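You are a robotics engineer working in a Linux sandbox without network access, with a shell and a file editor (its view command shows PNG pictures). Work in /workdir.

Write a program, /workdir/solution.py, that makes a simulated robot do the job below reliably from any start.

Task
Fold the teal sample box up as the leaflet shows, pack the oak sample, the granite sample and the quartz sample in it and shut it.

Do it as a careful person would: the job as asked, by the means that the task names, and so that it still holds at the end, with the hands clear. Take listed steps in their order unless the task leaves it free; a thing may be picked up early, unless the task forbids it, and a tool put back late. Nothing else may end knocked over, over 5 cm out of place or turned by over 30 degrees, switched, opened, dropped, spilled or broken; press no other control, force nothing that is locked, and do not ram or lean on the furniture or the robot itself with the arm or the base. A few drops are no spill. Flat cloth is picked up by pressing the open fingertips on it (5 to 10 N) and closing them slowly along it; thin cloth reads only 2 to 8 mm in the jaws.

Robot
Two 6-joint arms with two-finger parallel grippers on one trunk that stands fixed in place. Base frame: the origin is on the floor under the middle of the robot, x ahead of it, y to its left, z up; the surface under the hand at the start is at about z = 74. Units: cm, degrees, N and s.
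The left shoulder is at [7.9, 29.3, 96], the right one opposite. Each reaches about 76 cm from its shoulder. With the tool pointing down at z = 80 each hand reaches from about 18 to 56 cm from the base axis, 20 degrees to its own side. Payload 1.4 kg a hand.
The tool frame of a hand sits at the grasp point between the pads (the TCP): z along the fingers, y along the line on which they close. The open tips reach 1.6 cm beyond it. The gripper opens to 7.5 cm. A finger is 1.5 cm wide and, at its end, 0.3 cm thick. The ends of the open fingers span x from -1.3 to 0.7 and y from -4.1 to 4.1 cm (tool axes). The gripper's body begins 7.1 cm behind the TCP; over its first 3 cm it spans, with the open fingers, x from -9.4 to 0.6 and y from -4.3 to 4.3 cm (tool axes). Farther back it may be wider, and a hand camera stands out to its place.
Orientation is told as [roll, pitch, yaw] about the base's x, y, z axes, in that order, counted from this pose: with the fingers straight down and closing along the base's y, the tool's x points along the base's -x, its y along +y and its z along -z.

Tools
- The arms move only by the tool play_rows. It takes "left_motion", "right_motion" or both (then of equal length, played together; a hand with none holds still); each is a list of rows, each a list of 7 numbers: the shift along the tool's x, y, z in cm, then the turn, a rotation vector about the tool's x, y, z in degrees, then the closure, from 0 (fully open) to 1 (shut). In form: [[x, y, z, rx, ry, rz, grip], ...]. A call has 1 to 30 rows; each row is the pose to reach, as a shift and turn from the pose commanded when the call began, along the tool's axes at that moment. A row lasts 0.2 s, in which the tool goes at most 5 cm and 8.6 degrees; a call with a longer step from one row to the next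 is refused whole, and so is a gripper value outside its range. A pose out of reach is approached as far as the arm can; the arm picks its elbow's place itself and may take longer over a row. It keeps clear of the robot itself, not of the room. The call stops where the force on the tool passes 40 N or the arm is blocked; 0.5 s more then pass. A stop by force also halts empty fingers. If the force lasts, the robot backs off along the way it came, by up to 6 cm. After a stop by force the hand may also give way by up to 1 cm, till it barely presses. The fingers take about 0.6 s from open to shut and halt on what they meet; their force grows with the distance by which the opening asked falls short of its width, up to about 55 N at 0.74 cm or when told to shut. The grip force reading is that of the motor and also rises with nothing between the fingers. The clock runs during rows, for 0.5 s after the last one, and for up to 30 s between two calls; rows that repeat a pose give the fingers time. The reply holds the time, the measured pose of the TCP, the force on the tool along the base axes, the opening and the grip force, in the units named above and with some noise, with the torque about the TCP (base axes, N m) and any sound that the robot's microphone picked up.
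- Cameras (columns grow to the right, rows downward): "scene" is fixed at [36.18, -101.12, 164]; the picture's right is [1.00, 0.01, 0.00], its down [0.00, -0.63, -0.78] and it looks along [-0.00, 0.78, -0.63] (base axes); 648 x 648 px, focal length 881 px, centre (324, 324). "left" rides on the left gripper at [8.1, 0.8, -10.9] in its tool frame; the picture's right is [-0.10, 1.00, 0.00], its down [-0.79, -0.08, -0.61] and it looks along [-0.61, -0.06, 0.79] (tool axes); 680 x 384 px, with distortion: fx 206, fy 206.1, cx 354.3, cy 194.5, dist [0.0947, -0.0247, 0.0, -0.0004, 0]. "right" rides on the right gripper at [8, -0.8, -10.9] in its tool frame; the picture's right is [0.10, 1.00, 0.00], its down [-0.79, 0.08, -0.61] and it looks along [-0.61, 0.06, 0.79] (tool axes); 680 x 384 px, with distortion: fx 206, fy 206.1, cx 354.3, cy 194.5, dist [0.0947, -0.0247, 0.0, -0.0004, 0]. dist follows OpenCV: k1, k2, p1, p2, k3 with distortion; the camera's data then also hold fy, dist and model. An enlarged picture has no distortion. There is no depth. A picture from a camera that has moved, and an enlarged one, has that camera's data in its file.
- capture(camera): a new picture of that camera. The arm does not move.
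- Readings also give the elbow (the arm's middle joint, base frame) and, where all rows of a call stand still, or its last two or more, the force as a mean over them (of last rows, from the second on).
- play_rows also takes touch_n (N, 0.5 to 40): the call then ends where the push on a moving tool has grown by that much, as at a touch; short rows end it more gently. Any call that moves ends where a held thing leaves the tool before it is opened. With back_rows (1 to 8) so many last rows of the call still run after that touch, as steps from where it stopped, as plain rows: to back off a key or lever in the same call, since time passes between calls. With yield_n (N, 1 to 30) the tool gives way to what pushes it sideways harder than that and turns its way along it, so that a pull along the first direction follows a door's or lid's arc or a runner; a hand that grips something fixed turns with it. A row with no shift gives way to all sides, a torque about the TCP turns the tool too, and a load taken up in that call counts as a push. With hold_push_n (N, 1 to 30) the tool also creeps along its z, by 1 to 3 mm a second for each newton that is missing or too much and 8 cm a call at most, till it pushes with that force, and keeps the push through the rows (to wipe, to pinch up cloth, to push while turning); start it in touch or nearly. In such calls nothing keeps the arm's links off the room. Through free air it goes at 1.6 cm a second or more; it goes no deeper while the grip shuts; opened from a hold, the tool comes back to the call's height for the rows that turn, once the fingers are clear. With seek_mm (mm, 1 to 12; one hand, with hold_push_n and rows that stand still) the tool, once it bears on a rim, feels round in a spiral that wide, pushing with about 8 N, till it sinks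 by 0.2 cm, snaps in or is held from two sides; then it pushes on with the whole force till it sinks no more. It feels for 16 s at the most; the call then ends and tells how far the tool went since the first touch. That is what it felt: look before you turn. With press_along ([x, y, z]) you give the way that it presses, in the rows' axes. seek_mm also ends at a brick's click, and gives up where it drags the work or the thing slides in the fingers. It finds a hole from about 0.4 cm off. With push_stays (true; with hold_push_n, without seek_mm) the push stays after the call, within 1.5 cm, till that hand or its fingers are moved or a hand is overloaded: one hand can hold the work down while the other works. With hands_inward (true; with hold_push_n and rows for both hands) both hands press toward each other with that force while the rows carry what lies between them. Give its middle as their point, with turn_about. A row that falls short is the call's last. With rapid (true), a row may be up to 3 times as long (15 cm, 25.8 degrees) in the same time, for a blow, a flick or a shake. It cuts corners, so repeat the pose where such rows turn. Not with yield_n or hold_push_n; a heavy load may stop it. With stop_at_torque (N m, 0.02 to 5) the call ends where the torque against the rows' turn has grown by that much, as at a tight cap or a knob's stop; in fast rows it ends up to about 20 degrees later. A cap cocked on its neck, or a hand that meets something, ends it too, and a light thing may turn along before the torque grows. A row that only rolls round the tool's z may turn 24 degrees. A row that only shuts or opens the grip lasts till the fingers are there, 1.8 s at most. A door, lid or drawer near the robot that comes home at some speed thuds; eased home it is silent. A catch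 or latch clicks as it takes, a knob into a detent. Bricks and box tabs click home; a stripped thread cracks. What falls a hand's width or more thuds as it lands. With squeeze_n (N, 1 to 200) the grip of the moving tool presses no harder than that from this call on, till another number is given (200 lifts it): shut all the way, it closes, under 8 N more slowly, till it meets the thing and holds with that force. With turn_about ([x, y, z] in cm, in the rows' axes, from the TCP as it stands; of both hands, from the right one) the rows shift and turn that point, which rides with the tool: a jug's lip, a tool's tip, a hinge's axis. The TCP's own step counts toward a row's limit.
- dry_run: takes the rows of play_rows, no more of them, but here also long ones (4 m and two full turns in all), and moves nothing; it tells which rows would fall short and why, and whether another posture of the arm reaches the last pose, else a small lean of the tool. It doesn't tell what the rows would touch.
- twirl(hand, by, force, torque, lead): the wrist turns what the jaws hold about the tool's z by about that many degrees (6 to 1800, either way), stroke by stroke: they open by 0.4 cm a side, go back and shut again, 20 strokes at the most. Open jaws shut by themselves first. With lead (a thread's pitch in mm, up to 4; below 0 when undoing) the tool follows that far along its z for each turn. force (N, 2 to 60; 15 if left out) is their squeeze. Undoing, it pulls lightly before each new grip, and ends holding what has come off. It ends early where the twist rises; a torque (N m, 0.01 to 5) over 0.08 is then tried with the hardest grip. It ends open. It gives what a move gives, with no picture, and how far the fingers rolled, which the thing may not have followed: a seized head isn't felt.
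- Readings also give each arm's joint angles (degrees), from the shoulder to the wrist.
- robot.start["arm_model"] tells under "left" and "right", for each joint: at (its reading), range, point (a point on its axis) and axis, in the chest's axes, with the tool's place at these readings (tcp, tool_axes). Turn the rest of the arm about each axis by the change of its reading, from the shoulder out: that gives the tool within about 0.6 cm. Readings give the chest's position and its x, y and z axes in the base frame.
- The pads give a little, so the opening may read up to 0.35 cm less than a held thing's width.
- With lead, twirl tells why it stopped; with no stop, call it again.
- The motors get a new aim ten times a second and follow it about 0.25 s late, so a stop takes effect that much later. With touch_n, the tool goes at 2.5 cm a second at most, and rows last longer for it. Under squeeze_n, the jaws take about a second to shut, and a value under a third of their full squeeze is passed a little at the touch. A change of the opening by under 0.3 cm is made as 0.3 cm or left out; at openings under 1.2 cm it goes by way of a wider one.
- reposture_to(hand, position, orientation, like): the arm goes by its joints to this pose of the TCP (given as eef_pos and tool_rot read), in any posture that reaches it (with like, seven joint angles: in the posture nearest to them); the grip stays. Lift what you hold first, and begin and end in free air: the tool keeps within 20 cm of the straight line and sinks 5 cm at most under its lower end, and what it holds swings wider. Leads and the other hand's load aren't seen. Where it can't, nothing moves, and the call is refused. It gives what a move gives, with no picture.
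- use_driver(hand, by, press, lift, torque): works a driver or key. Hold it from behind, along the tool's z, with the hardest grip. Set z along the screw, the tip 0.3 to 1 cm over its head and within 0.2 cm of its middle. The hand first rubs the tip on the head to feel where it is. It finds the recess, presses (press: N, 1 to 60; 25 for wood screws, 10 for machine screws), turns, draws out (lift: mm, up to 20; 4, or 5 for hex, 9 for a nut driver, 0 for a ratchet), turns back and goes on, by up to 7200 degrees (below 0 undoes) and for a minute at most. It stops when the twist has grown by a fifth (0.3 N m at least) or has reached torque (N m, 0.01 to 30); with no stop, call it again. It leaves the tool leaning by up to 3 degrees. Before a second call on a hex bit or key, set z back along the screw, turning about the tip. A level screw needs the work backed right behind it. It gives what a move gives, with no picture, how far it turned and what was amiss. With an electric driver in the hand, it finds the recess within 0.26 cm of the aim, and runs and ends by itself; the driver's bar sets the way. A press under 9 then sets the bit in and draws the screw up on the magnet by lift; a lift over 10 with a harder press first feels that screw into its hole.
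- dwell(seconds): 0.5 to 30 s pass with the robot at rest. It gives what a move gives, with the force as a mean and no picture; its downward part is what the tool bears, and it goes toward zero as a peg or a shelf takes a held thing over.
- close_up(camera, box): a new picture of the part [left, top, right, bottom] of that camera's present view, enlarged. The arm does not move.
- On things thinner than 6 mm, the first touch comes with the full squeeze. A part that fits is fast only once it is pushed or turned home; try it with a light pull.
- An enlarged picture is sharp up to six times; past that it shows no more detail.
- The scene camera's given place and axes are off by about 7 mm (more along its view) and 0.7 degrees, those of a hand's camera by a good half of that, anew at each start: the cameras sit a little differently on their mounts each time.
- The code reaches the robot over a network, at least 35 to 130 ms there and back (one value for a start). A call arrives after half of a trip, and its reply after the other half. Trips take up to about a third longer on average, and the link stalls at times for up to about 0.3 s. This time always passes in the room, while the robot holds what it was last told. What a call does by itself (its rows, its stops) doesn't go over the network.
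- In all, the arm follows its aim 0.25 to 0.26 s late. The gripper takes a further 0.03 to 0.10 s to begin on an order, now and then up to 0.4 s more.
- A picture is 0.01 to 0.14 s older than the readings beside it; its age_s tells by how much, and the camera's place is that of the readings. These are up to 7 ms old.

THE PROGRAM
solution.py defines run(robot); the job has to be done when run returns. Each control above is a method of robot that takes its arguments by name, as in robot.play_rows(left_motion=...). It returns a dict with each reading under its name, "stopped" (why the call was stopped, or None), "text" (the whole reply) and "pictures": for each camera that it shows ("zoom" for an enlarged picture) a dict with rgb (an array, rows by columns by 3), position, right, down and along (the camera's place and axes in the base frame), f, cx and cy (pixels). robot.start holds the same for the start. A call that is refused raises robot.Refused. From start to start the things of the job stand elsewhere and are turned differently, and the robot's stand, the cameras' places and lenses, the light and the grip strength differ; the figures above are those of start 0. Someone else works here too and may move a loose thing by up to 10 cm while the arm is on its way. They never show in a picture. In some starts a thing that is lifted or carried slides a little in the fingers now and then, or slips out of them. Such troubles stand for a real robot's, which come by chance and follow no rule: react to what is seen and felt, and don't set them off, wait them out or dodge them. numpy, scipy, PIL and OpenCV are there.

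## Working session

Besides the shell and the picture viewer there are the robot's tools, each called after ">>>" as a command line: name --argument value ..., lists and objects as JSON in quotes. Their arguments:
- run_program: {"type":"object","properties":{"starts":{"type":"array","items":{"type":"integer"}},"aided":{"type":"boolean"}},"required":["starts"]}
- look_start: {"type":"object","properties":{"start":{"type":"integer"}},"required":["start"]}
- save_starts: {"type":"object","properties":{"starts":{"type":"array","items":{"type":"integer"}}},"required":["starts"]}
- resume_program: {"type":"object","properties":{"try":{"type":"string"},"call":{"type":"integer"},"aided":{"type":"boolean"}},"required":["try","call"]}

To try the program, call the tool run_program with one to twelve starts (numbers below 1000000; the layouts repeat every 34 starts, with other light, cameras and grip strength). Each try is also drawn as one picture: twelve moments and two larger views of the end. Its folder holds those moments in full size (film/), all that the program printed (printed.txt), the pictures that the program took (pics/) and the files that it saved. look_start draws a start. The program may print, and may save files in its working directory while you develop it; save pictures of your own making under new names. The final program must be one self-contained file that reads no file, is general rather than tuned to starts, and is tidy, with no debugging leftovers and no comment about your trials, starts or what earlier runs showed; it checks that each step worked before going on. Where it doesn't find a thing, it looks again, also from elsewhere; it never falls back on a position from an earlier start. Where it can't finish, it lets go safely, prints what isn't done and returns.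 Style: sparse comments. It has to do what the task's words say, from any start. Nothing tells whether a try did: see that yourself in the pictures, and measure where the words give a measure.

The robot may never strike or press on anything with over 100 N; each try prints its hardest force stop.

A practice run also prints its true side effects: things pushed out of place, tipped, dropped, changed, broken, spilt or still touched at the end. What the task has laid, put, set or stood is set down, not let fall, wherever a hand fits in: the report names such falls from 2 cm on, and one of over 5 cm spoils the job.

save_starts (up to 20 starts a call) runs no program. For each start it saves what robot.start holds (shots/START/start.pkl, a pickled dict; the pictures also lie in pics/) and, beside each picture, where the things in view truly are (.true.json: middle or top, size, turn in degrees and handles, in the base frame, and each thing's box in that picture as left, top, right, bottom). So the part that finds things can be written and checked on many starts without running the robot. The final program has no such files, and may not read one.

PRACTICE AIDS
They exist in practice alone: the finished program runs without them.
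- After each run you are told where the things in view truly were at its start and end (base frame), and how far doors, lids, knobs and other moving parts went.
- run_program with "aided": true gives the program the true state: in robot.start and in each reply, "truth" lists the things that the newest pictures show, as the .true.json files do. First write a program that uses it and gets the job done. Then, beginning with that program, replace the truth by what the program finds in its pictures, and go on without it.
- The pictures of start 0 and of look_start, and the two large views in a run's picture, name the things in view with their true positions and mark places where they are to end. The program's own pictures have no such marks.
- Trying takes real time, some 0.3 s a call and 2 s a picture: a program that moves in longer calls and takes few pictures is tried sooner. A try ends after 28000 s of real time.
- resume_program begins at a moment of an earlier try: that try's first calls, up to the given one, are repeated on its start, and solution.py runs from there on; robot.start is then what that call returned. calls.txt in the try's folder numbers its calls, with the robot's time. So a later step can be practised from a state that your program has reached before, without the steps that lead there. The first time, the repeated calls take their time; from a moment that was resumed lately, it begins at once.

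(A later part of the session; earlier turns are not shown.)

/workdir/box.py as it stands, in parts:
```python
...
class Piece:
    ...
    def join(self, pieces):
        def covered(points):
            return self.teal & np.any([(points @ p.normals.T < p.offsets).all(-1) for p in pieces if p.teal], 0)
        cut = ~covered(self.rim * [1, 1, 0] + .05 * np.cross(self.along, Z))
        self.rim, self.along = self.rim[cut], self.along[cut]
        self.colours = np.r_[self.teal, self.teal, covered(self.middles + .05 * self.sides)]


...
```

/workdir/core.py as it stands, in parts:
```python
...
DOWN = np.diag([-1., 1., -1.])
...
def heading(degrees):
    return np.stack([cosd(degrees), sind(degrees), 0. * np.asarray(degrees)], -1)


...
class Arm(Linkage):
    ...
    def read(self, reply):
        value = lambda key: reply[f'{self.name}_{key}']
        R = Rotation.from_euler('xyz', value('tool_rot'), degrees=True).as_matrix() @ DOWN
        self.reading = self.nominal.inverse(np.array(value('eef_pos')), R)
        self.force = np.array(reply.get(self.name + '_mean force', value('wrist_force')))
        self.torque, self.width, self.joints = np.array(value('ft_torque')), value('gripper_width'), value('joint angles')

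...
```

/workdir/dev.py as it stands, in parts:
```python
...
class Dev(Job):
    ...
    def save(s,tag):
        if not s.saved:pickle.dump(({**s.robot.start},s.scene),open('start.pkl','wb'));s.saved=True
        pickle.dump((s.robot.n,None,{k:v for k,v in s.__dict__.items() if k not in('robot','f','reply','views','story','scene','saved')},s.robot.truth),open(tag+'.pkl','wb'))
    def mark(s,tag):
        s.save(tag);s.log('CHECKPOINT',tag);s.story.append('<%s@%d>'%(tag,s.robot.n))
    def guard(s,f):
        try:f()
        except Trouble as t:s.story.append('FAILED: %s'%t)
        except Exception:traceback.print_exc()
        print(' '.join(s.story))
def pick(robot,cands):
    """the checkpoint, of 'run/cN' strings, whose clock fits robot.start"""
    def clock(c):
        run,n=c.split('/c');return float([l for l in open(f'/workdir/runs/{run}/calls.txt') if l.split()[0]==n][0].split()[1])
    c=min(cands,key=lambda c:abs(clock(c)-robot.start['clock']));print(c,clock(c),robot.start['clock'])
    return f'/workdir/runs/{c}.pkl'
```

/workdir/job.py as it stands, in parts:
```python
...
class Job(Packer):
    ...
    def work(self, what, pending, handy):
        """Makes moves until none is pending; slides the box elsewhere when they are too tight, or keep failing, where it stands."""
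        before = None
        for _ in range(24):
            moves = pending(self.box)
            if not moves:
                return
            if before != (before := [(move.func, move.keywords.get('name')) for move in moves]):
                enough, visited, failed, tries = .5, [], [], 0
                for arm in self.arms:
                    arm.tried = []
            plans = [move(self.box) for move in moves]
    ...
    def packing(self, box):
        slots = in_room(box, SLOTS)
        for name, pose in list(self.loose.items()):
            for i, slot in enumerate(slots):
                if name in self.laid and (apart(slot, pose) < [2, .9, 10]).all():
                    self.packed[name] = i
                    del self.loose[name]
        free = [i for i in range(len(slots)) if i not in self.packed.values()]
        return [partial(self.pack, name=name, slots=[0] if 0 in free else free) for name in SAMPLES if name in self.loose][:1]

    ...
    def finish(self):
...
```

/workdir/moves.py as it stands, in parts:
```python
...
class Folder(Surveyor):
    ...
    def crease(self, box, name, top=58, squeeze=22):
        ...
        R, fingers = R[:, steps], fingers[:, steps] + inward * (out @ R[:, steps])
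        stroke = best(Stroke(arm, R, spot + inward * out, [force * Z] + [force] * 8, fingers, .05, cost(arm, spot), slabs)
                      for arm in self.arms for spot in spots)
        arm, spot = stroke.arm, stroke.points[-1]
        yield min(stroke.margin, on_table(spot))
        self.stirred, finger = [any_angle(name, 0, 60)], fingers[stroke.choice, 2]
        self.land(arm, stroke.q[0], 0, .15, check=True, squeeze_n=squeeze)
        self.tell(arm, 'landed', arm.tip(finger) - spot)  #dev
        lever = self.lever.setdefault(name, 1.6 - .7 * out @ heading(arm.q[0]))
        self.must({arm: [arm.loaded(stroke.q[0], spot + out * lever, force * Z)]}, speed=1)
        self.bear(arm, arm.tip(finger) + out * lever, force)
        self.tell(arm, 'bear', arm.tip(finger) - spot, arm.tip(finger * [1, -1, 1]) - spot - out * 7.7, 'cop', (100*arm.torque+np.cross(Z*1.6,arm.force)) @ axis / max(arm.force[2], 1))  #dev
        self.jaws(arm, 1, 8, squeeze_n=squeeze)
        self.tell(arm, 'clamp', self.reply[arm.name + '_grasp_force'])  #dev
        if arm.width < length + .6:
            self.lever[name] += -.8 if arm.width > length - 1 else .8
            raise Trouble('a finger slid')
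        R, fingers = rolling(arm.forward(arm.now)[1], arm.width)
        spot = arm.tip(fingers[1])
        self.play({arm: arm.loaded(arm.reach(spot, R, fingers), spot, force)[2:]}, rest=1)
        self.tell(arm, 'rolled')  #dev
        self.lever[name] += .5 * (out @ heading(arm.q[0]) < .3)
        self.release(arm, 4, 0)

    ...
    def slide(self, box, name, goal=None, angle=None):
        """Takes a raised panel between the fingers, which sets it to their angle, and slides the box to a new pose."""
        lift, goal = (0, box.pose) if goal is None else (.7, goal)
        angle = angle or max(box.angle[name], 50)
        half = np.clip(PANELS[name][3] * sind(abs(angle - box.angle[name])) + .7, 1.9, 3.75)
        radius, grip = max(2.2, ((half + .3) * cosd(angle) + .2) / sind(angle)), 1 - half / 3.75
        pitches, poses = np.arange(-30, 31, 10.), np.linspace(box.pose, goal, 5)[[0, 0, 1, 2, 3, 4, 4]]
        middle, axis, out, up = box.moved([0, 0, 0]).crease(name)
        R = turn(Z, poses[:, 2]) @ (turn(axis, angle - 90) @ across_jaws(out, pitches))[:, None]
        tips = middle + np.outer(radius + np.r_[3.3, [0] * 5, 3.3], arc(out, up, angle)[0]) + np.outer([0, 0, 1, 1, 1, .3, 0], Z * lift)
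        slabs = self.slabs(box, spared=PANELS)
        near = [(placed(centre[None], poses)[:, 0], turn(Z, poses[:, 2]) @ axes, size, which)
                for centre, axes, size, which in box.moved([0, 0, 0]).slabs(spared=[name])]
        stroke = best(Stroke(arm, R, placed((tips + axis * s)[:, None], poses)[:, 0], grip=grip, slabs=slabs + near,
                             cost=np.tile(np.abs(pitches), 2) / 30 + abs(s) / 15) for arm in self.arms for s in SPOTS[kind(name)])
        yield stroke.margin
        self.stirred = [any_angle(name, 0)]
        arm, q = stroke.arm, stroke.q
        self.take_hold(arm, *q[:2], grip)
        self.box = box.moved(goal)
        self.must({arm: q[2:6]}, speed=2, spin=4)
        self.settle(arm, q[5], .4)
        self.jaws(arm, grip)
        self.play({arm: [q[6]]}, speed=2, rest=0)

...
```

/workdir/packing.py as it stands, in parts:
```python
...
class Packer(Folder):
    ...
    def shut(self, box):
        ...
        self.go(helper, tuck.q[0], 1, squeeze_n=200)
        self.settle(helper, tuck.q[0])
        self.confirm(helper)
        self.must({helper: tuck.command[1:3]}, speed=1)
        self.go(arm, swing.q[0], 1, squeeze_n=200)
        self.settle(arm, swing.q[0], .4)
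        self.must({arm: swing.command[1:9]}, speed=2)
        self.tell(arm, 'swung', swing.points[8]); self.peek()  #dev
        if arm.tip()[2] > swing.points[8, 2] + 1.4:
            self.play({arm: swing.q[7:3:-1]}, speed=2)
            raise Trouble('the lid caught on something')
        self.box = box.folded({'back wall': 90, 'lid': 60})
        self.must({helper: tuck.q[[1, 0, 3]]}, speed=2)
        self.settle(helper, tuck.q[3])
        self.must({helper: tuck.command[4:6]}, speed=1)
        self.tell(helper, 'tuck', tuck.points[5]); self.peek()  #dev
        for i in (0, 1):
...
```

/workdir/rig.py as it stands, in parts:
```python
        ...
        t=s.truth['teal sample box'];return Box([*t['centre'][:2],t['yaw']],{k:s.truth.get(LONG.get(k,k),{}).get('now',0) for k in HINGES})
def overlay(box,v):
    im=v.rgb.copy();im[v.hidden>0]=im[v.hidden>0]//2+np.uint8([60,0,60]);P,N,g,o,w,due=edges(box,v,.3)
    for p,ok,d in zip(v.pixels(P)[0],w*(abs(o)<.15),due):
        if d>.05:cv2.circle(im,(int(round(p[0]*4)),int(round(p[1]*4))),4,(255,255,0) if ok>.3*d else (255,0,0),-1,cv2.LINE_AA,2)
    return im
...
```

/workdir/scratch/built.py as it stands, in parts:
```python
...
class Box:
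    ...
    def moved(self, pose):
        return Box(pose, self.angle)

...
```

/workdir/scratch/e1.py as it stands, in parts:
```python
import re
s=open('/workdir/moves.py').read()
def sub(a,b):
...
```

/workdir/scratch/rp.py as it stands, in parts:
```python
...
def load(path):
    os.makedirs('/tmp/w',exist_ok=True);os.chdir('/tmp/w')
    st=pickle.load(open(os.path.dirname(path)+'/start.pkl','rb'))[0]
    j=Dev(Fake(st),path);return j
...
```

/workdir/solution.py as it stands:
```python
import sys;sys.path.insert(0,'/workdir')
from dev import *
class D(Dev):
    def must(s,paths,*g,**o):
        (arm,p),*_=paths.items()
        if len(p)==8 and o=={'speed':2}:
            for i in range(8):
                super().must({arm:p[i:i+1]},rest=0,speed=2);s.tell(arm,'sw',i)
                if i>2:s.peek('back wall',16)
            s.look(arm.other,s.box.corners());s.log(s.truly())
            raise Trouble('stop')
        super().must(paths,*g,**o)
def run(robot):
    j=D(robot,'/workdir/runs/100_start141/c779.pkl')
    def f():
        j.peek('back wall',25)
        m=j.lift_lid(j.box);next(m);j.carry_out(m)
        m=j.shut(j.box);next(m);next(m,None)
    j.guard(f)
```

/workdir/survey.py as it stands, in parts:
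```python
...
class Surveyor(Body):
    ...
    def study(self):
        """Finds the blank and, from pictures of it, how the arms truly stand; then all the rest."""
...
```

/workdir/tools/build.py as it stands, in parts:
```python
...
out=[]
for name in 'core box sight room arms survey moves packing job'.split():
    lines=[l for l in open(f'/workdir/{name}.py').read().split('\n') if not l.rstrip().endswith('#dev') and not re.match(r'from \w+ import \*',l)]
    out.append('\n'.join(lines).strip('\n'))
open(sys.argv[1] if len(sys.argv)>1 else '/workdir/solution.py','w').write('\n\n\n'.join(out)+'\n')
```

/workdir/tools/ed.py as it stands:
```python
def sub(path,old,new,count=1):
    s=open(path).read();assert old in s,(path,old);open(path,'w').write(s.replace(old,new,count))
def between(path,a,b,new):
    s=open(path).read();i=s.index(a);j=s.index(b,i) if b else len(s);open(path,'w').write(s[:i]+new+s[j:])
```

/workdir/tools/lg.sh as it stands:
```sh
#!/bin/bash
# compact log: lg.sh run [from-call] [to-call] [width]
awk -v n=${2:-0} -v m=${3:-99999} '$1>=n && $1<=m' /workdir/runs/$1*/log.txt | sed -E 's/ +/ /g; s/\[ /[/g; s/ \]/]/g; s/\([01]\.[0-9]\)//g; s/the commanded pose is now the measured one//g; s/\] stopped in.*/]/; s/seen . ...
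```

```bash
cd /workdir; sed -i 's/swing.points\[8, 2\] + 1.4:/swing.points[8, 2] + 1.5:/' packing.py; cat > tools/devbuild.py <<'E'
"""Self-contained build that keeps the #dev lines and the logger."""
import re
def src(n):return '\n'.join(l for l in open(f'/workdir/{n}.py').read().split('\n') if not re.match(r'from \w+ import (\*|to_rpy)',l))
s='\n\n'.join(src(n) for n in 'core box sight room arms survey moves packing job'.split())
rig=src('rig');rig=rig[:rig.index('def overlay')]
dev=src('dev');dev=dev[:dev.index('def pick')]
open('/workdir/solution.py','w').write(s+'\n'+rig+dev+'''
import sys,types
def to_rpy(R):return Rotation.from_matrix(R@DOWN).as_euler('xyz',degrees=True)
def run(robot):
    m=sys.modules['solmod']=types.ModuleType('solmod');m.__dict__.update(globals())
    for c in (Box,Arm,Linkage,View,Piece):c.__module__='solmod'
    j=Dev(robot);j.guard(lambda:(j.study(),j.mark('study'),j.finish()))
''')
E
grep -n "^class " core.py box.py sight.py room.py; echo "import sys as _s;_s.modules.setdefault('solmod',_s.modules[__name__])" >> dev.py; sed -i 's/^dev=src(.dev.);dev=dev\[:dev.index(.def pick.)\]/&/' tools/devbuild.py; python tools/devbuild.py; python - <<'E'
import importlib.util,pickle,os,sys
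os.makedirs('/tmp/w',exist_ok=True);os.chdir('/tmp/w')
g={'__name__':'xx'};exec(open('/workdir/solution.py').read(),g)
class R:
    Refused=KeyError
    start=pickle.load(open('/workdir/runs/100_start160/start.pkl','rb'))[0] if 0 else pickle.load(open('/workdir/shots/0/start.pkl','rb'))
    def play_rows(s,**k):raise ZeroDivisionError
D=g['Dev'];old=D.study
D.study=lambda s:(s.save('t'),print('saved'),old(s))
g['run'](R())
E
bash tools/lg.sh 100_start153 736 933 150 | grep -v "seen\|packing the"; bash tools/lg.sh 100_start153 400 450 200 | grep -v seen;  bash tools/lg.sh 100_start156 53 380 170 | grep -E "bear|clamp|rolled|trouble|landed"
```

```text
core.py:17:class Trouble(Exception):
core.py:109:class Linkage:
core.py:191:class Arm(Linkage):
box.py:47:class Piece:
box.py:86:class Box:
sight.py:9:class View:
saved

752 samples {'oak': ((1.4132190361176054), ([33. , 47.6, -1.4])), 'granite': ((1.3886299858284061), ([34.4, -55.1, -4.5])), 'quartz': ((1.469019846167
755 glance 1.45 oak [32.9 47.9 -1.5] [0.1 0.3 0.1] None
757 grip l tip [32.9 47.5 74.5] rpy [-0. 0. -1.] F [0.2 -0.3 0.7] w 4.55 [33. 47.6 74.7]
766 put l tip [35.7 5.9 74.8] rpy [0. -0. -86.] F [0.2 0.3 8.9] w 4.55 [35.5 6.1 74.9]
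771 glance 1.51 oak [35.4 5.7 274.2] [0.4 0.1 0.2] None
782 glance 1.45 granite [34.3 -55.4 -3.8] [0. 0.3 0.7] None
784 grip r tip [34.2 -55.1 74.4] rpy [-0. 0. -5.] F [0.3 0.2 1.6] w 4.59 [34.4 -55.1 74.7]
797 put r tip [29.9 5.9 74.9] rpy [-0. -0. 94.] F [-0.8 -1.7 4.1] w 4.59 [29.9 5.7 74.9]
802 glance 1.33 granite [29.1 7.7 270.1] [2.1 0.7 3.9] None
810 station 1.0 0.7 [38. 2. 177.5] 61
810 bring [38. 2. 177.5] left side ['granite']
816 glance 1.32 granite [29.3 5.7 274.3] [2. 0.2 4.2] None
816 trouble: the granite sample is not where it was
826 aside granite [29.3 5.7 274.3]
826 bring [38. 2. 177.5] left side ['granite']
830 glance 1.37 granite [28.7 5.7 274.3] [0. 0.5 0.] None
836 !! ['stopped in row 1 (left hand): the force on the tool passed its limit at 49 N (the readings are from after the stop); ']
836 grip l tip [29.9 6.1 74.4] rpy [0. 1. -85.] F [-4.1 1.9 30.6] w 4.59 [29.3 5.7 74.7]
845 put l tip [30.3 48.1 74.] rpy [1. -0. -0.] F [0.2 -0.3 0.7] w 4.59 [30. 48. 74.9]
850 glance 1.46 granite [30. 48.1 0.7] [0. 0.1 0.7] None
859 aside granite [30. 48.1 0.7]
859 bring [38. 2. 177.5] left side []
867 grip l tip [44.2 9.9 76.5] rpy [1. -1. -86.] F [-0.2 0.3 0.9] w 0.22 [44. 10.2 76.3]
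881 glance 1.44 granite [29.8 48.1 -0.3] [0.2 0.1 0.9] None
883 grip l tip [30.1 48.2 74.8] rpy [-0. 0. 1.] F [-0.1 -0.3 1.6] w 4.59 [30. 48.1 74.7]
891 put l tip [32.6 2.2 75.1] rpy [-0. -0. -92.] F [-0.4 0.5 6.8] w 4.59 [32.6 2.3 74.9]
896 glance 1.38 granite [32.4 2.1 270.] [0.2 0.2 1.7] None
907 glance 1.50 quartz [55.5 -50.9 97.] [0.4 0.2 1.] None
909 grip r tip [55.3 -50.4 74.6] rpy [-0. -20. -84.] F [-0.6 0.4 0.5] w 4.59 [55.6 -50.5 74.7]
921 put r tip [44.1 2.2 75.1] rpy [-1. -21. 89.] F [0. -0.3 1.9] w 4.59 [43.6 2. 74.9]
926 glance 1.05 quartz [44. 3.2 267.6] [1.2 0.3 0.7] None
933 shutting the lid [('lift_lid', None)] [0.9]
405 hold r tip [35.9 3.8 74.2] rpy [7. 12. -59.] F [0.1 -0.7 17.9] w 0.00 [36. 4.1 74.3]
411 !! ['stopped in row 4 (left hand): the force on the tool passed its limit at 40 N (the readings are from after the stop); ']
411 trouble: a move was cut short
426 rolling the front wall [('roll', None)] [0.9]
434 hold r tip [35.7 4.2 74.2] rpy [12. -8. -31.] F [0.3 -0.4 15.3] w 0.00 [36. 4.4 74.3]
440 raised l tip [40.9 22.3 78.3] rpy [-35. -13. -6.] F [0.5 0.3 0.5] w 0.00 [0.4 0.6 0.2]
441 
443 !! ['stopped in row 23 (left hand): the held thing left the tool; ']
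444 rolled l tip [38.3 15.1 75.3] rpy [-1. -14. -15.] F [-1.8 -0.2 5.1] w 2.66 [-0.6 -0.2 -0.1]
445 
450 low l tip [38.5 15.4 75.2] rpy [0. -14. -15.] F [-1.6 -0.6 2.8] w 2.70 [-0.3 0.1 -0.1]
63 landed r tip [57.1 -23.5 74.3] rpy [2. -15. 56.] F [0.7 -0.4 0.6] w 7.51 [0.2 0.1 -0.1]
66 bear r tip [56.3 -23.5 73.6] rpy [3. -14. 56.] F [5.2 -3.8 25.9] w 7.51 [-0.5 0.1 -0.7] [-0.5 0.1 -1.1] cop -2.7
67 clamp r tip [56.8 -23.8 73.6] rpy [2. -14. 56.] F [4.9 -3.6 26.] w 4.70 19.4
67 trouble: a finger slid
83 landed r tip [41.5 -6.7 74.4] rpy [-3. -20. 59.] F [-0.8 -1.9 7.7] w 7.48 [0.1 0.1 0.]
86 bear r tip [41.4 -7.5 73.8] rpy [-2. -20. 58.] F [-5.8 4.2 26.8] w 7.48 [-0. -0.7 -0.6] [0. -0.7 -0.8] cop -1.4
87 clamp r tip [41.5 -7.4 73.9] rpy [-2. -20. 58.] F [-6.7 4.4 27.1] w 6.32 18.7
88 rolled r tip [42.3 -7.6 75.6] rpy [46. -13. 44.] F [-6. 5. 24.2] w 4.44
140 landed r tip [58.6 -24.2 74.4] rpy [2. -20. 58.] F [-0.5 -0.4 0.1] w 7.51 [0.2 0.1 -0.]
143 bear r tip [57.9 -24.3 73.6] rpy [3. -18. 58.] F [4.8 -3.1 26.] w 7.48 [-0.6 0. -0.7] [-0.5 0.1 -1.1] cop -2.5
144 clamp r tip [58.3 -24.6 73.6] rpy [2. -18. 58.] F [4.2 -3. 25.9] w 4.76 15.4
144 trouble: a finger slid
164 landed r tip [58.7 -24.5 74.6] rpy [2. -26. 58.] F [-0.2 -0.2 0.6] w 7.48 [0.3 0. 0.2]
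167 bear r tip [57.8 -24.5 73.6] rpy [3. -23. 57.] F [4.3 -3.2 26.1] w 7.48 [-0.6 -0. -0.8] [-0.6 0. -1.1] cop -3.4
168 clamp r tip [58.3 -24.8 73.7] rpy [1. -22. 58.] F [3.4 -2.7 25.6] w 4.70 17.6
168 trouble: a finger slid
231 landed l tip [48.9 9.9 73.9] rpy [-2. 0. -69.] F [1.2 0.6 3.5] w 7.48 [0. 0.1 -0.3]
234 bear l tip [48.4 9.8 73.3] rpy [-2. 1. -69.] F [6.7 1.6 27.4] w 7.45 [-0.4 -0. -0.8] [-0.4 -0.1 -1.1] cop -4.1
235 clamp l tip [48. 9.7 73.3] rpy [-3. 1. -69.] F [5.2 2.1 27.8] w 6.58 19.9
236 rolled l tip [45.5 8.8 74.2] rpy [38. 2. -69.] F [3.7 0.9 24.6] w 2.20
253 landed l tip [48.2 9.6 73.9] rpy [-2. -0. -68.] F [-0.3 0.6 2.1] w 7.48 [0.1 -0. -0.3]
258 bear l tip [47.6 9.4 73.4] rpy [-1. 2. -68.] F [5.1 3.3 26.5] w 7.42 [-0.4 -0.2 -0.8] [-0.4 -0.3 -1.] cop -3.7
259 clamp l tip [47.2 9.3 73.4] rpy [-2. 2. -68.] F [4.8 2.2 26.9] w 6.53 20.1
260 rolled l tip [44.7 8.4 74.2] rpy [39. 2. -68.] F [-0.7 -0.7 22.7] w 2.23
280 landed l tip [47.5 9.3 74.2] rpy [-2. -0. -68.] F [-1.5 0.8 0.5] w 7.48 [0.1 -0.1 0.1]
285 bear l tip [47. 9. 73.4] rpy [-1. 1. -68.] F [5.7 3.2 27.2] w 7.42 [-0.4 -0.4 -0.8] [-0.4 -0.5 -0.9] cop -3.9
286 clamp l tip [46.5 8.8 73.4] rpy [-2. 1. -68.] F [5. 2.6 27.2] w 6.58 19.2
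287 rolled l tip [46.5 9.2 74.2] rpy [-1. 2. -68.] F [-1.4 1.2 -0.4] w 6.23
325 landed l tip [50.4 11.4 73.8] rpy [-2. -0. -76.] F [-0.8 0.9 2.8] w 7.45 [-0.1 0.1 -0.3]
330 bear l tip [49.9 11.3 73.3] rpy [-2. 1. -76.] F [6.8 2.3 27.4] w 7.42 [-0.6 -0.1 -0.9] [-0.6 -0.1 -1.2] cop -3.8
331 clamp l tip [49.5 11.2 73.3] rpy [-3. 1. -76.] F [4.4 2.5 27.1] w 6.64 21.1
332 rolled l tip [47.4 10.8 74.6] rpy [38. 1. -76.] F [3.8 0. 18.1] w 2.96
352 landed l tip [49.8 11.2 74.3] rpy [-2. -0. -75.] F [-1.9 0.9 0.2] w 7.48 [0. -0.1 0.1]
357 bear l tip [49.3 11. 73.3] rpy [-2. 1. -76.] F [5.5 3. 27.] w 7.42 [-0.5 -0.3 -0.8] [-0.5 -0.4 -1.1] cop -4.0
358 clamp l tip [48.9 10.9 73.3] rpy [-2. 1. -75.] F [5.5 2. 27.5] w 6.67 21.1
359 rolled l tip [46.4 10.1 73.7] rpy [37. 1. -76.] F [2.5 -0.7 14.7] w 0.00Traceback (most recent call last):
  File "<string>", line 1950, in guard
  File "<string>", line 1960, in <lambda>
  File "<stdin>", line 9, in <lambda>
  File "<string>", line 1036, in study
  File "<string>", line 1007, in overview
  File "<string>", line 838, in play
  File "<string>", line 1903, in call
  File "<stdin>", line 7, in play_rows
ZeroDivisionError
```

```bash
cd /workdir; python - <<'E'
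import sys;sys.path.insert(0,'tools')
from ed import *
sub('job.py',"< [2, .9, 10]).all():","< [3.5, 1.3, 12]).all():")
sub('job.py',"for _ in range(24):","for _ in range(36):")
sub('moves.py',"lever = self.lever.setdefault(name, 1.6 - .7 * out @ heading(arm.q[0]))","lever = 1.6 - .7 * out @ heading(arm.q[0]) + np.clip(self.lever.setdefault((name, arm.name), 0), -1.6, 1.6)")
sub('moves.py',"self.lever[name] += -.8 if","self.lever[name, arm.name] += -.8 if")
sub('moves.py',"self.lever[name] += .5 *","self.lever[name, arm.name] += .5 *")
sub('moves.py',"        self.box = box.moved(goal)\n","        self.box, self.lever = box.moved(goal), {}\n")
E
python tools/devbuild.py; python -c "exec(open('solution.py').read())"; timeout 100 python mock.py 5 | tail -1 | cut -c1-400
```

```text
5 ok 22s cr-ls cr-rs sw-rs sw-ls tu-rfe (38,0,-8) tu-lfe cr-iw ro- tu-lbe (36,-3,-5) tu-rbe cr-lw sw-lw cr-rw sw-rw cr-f sw-f carry-oak carry-granite trouble: the finger slid off the quartz sample dr-q carry-quartz li- sh-
```

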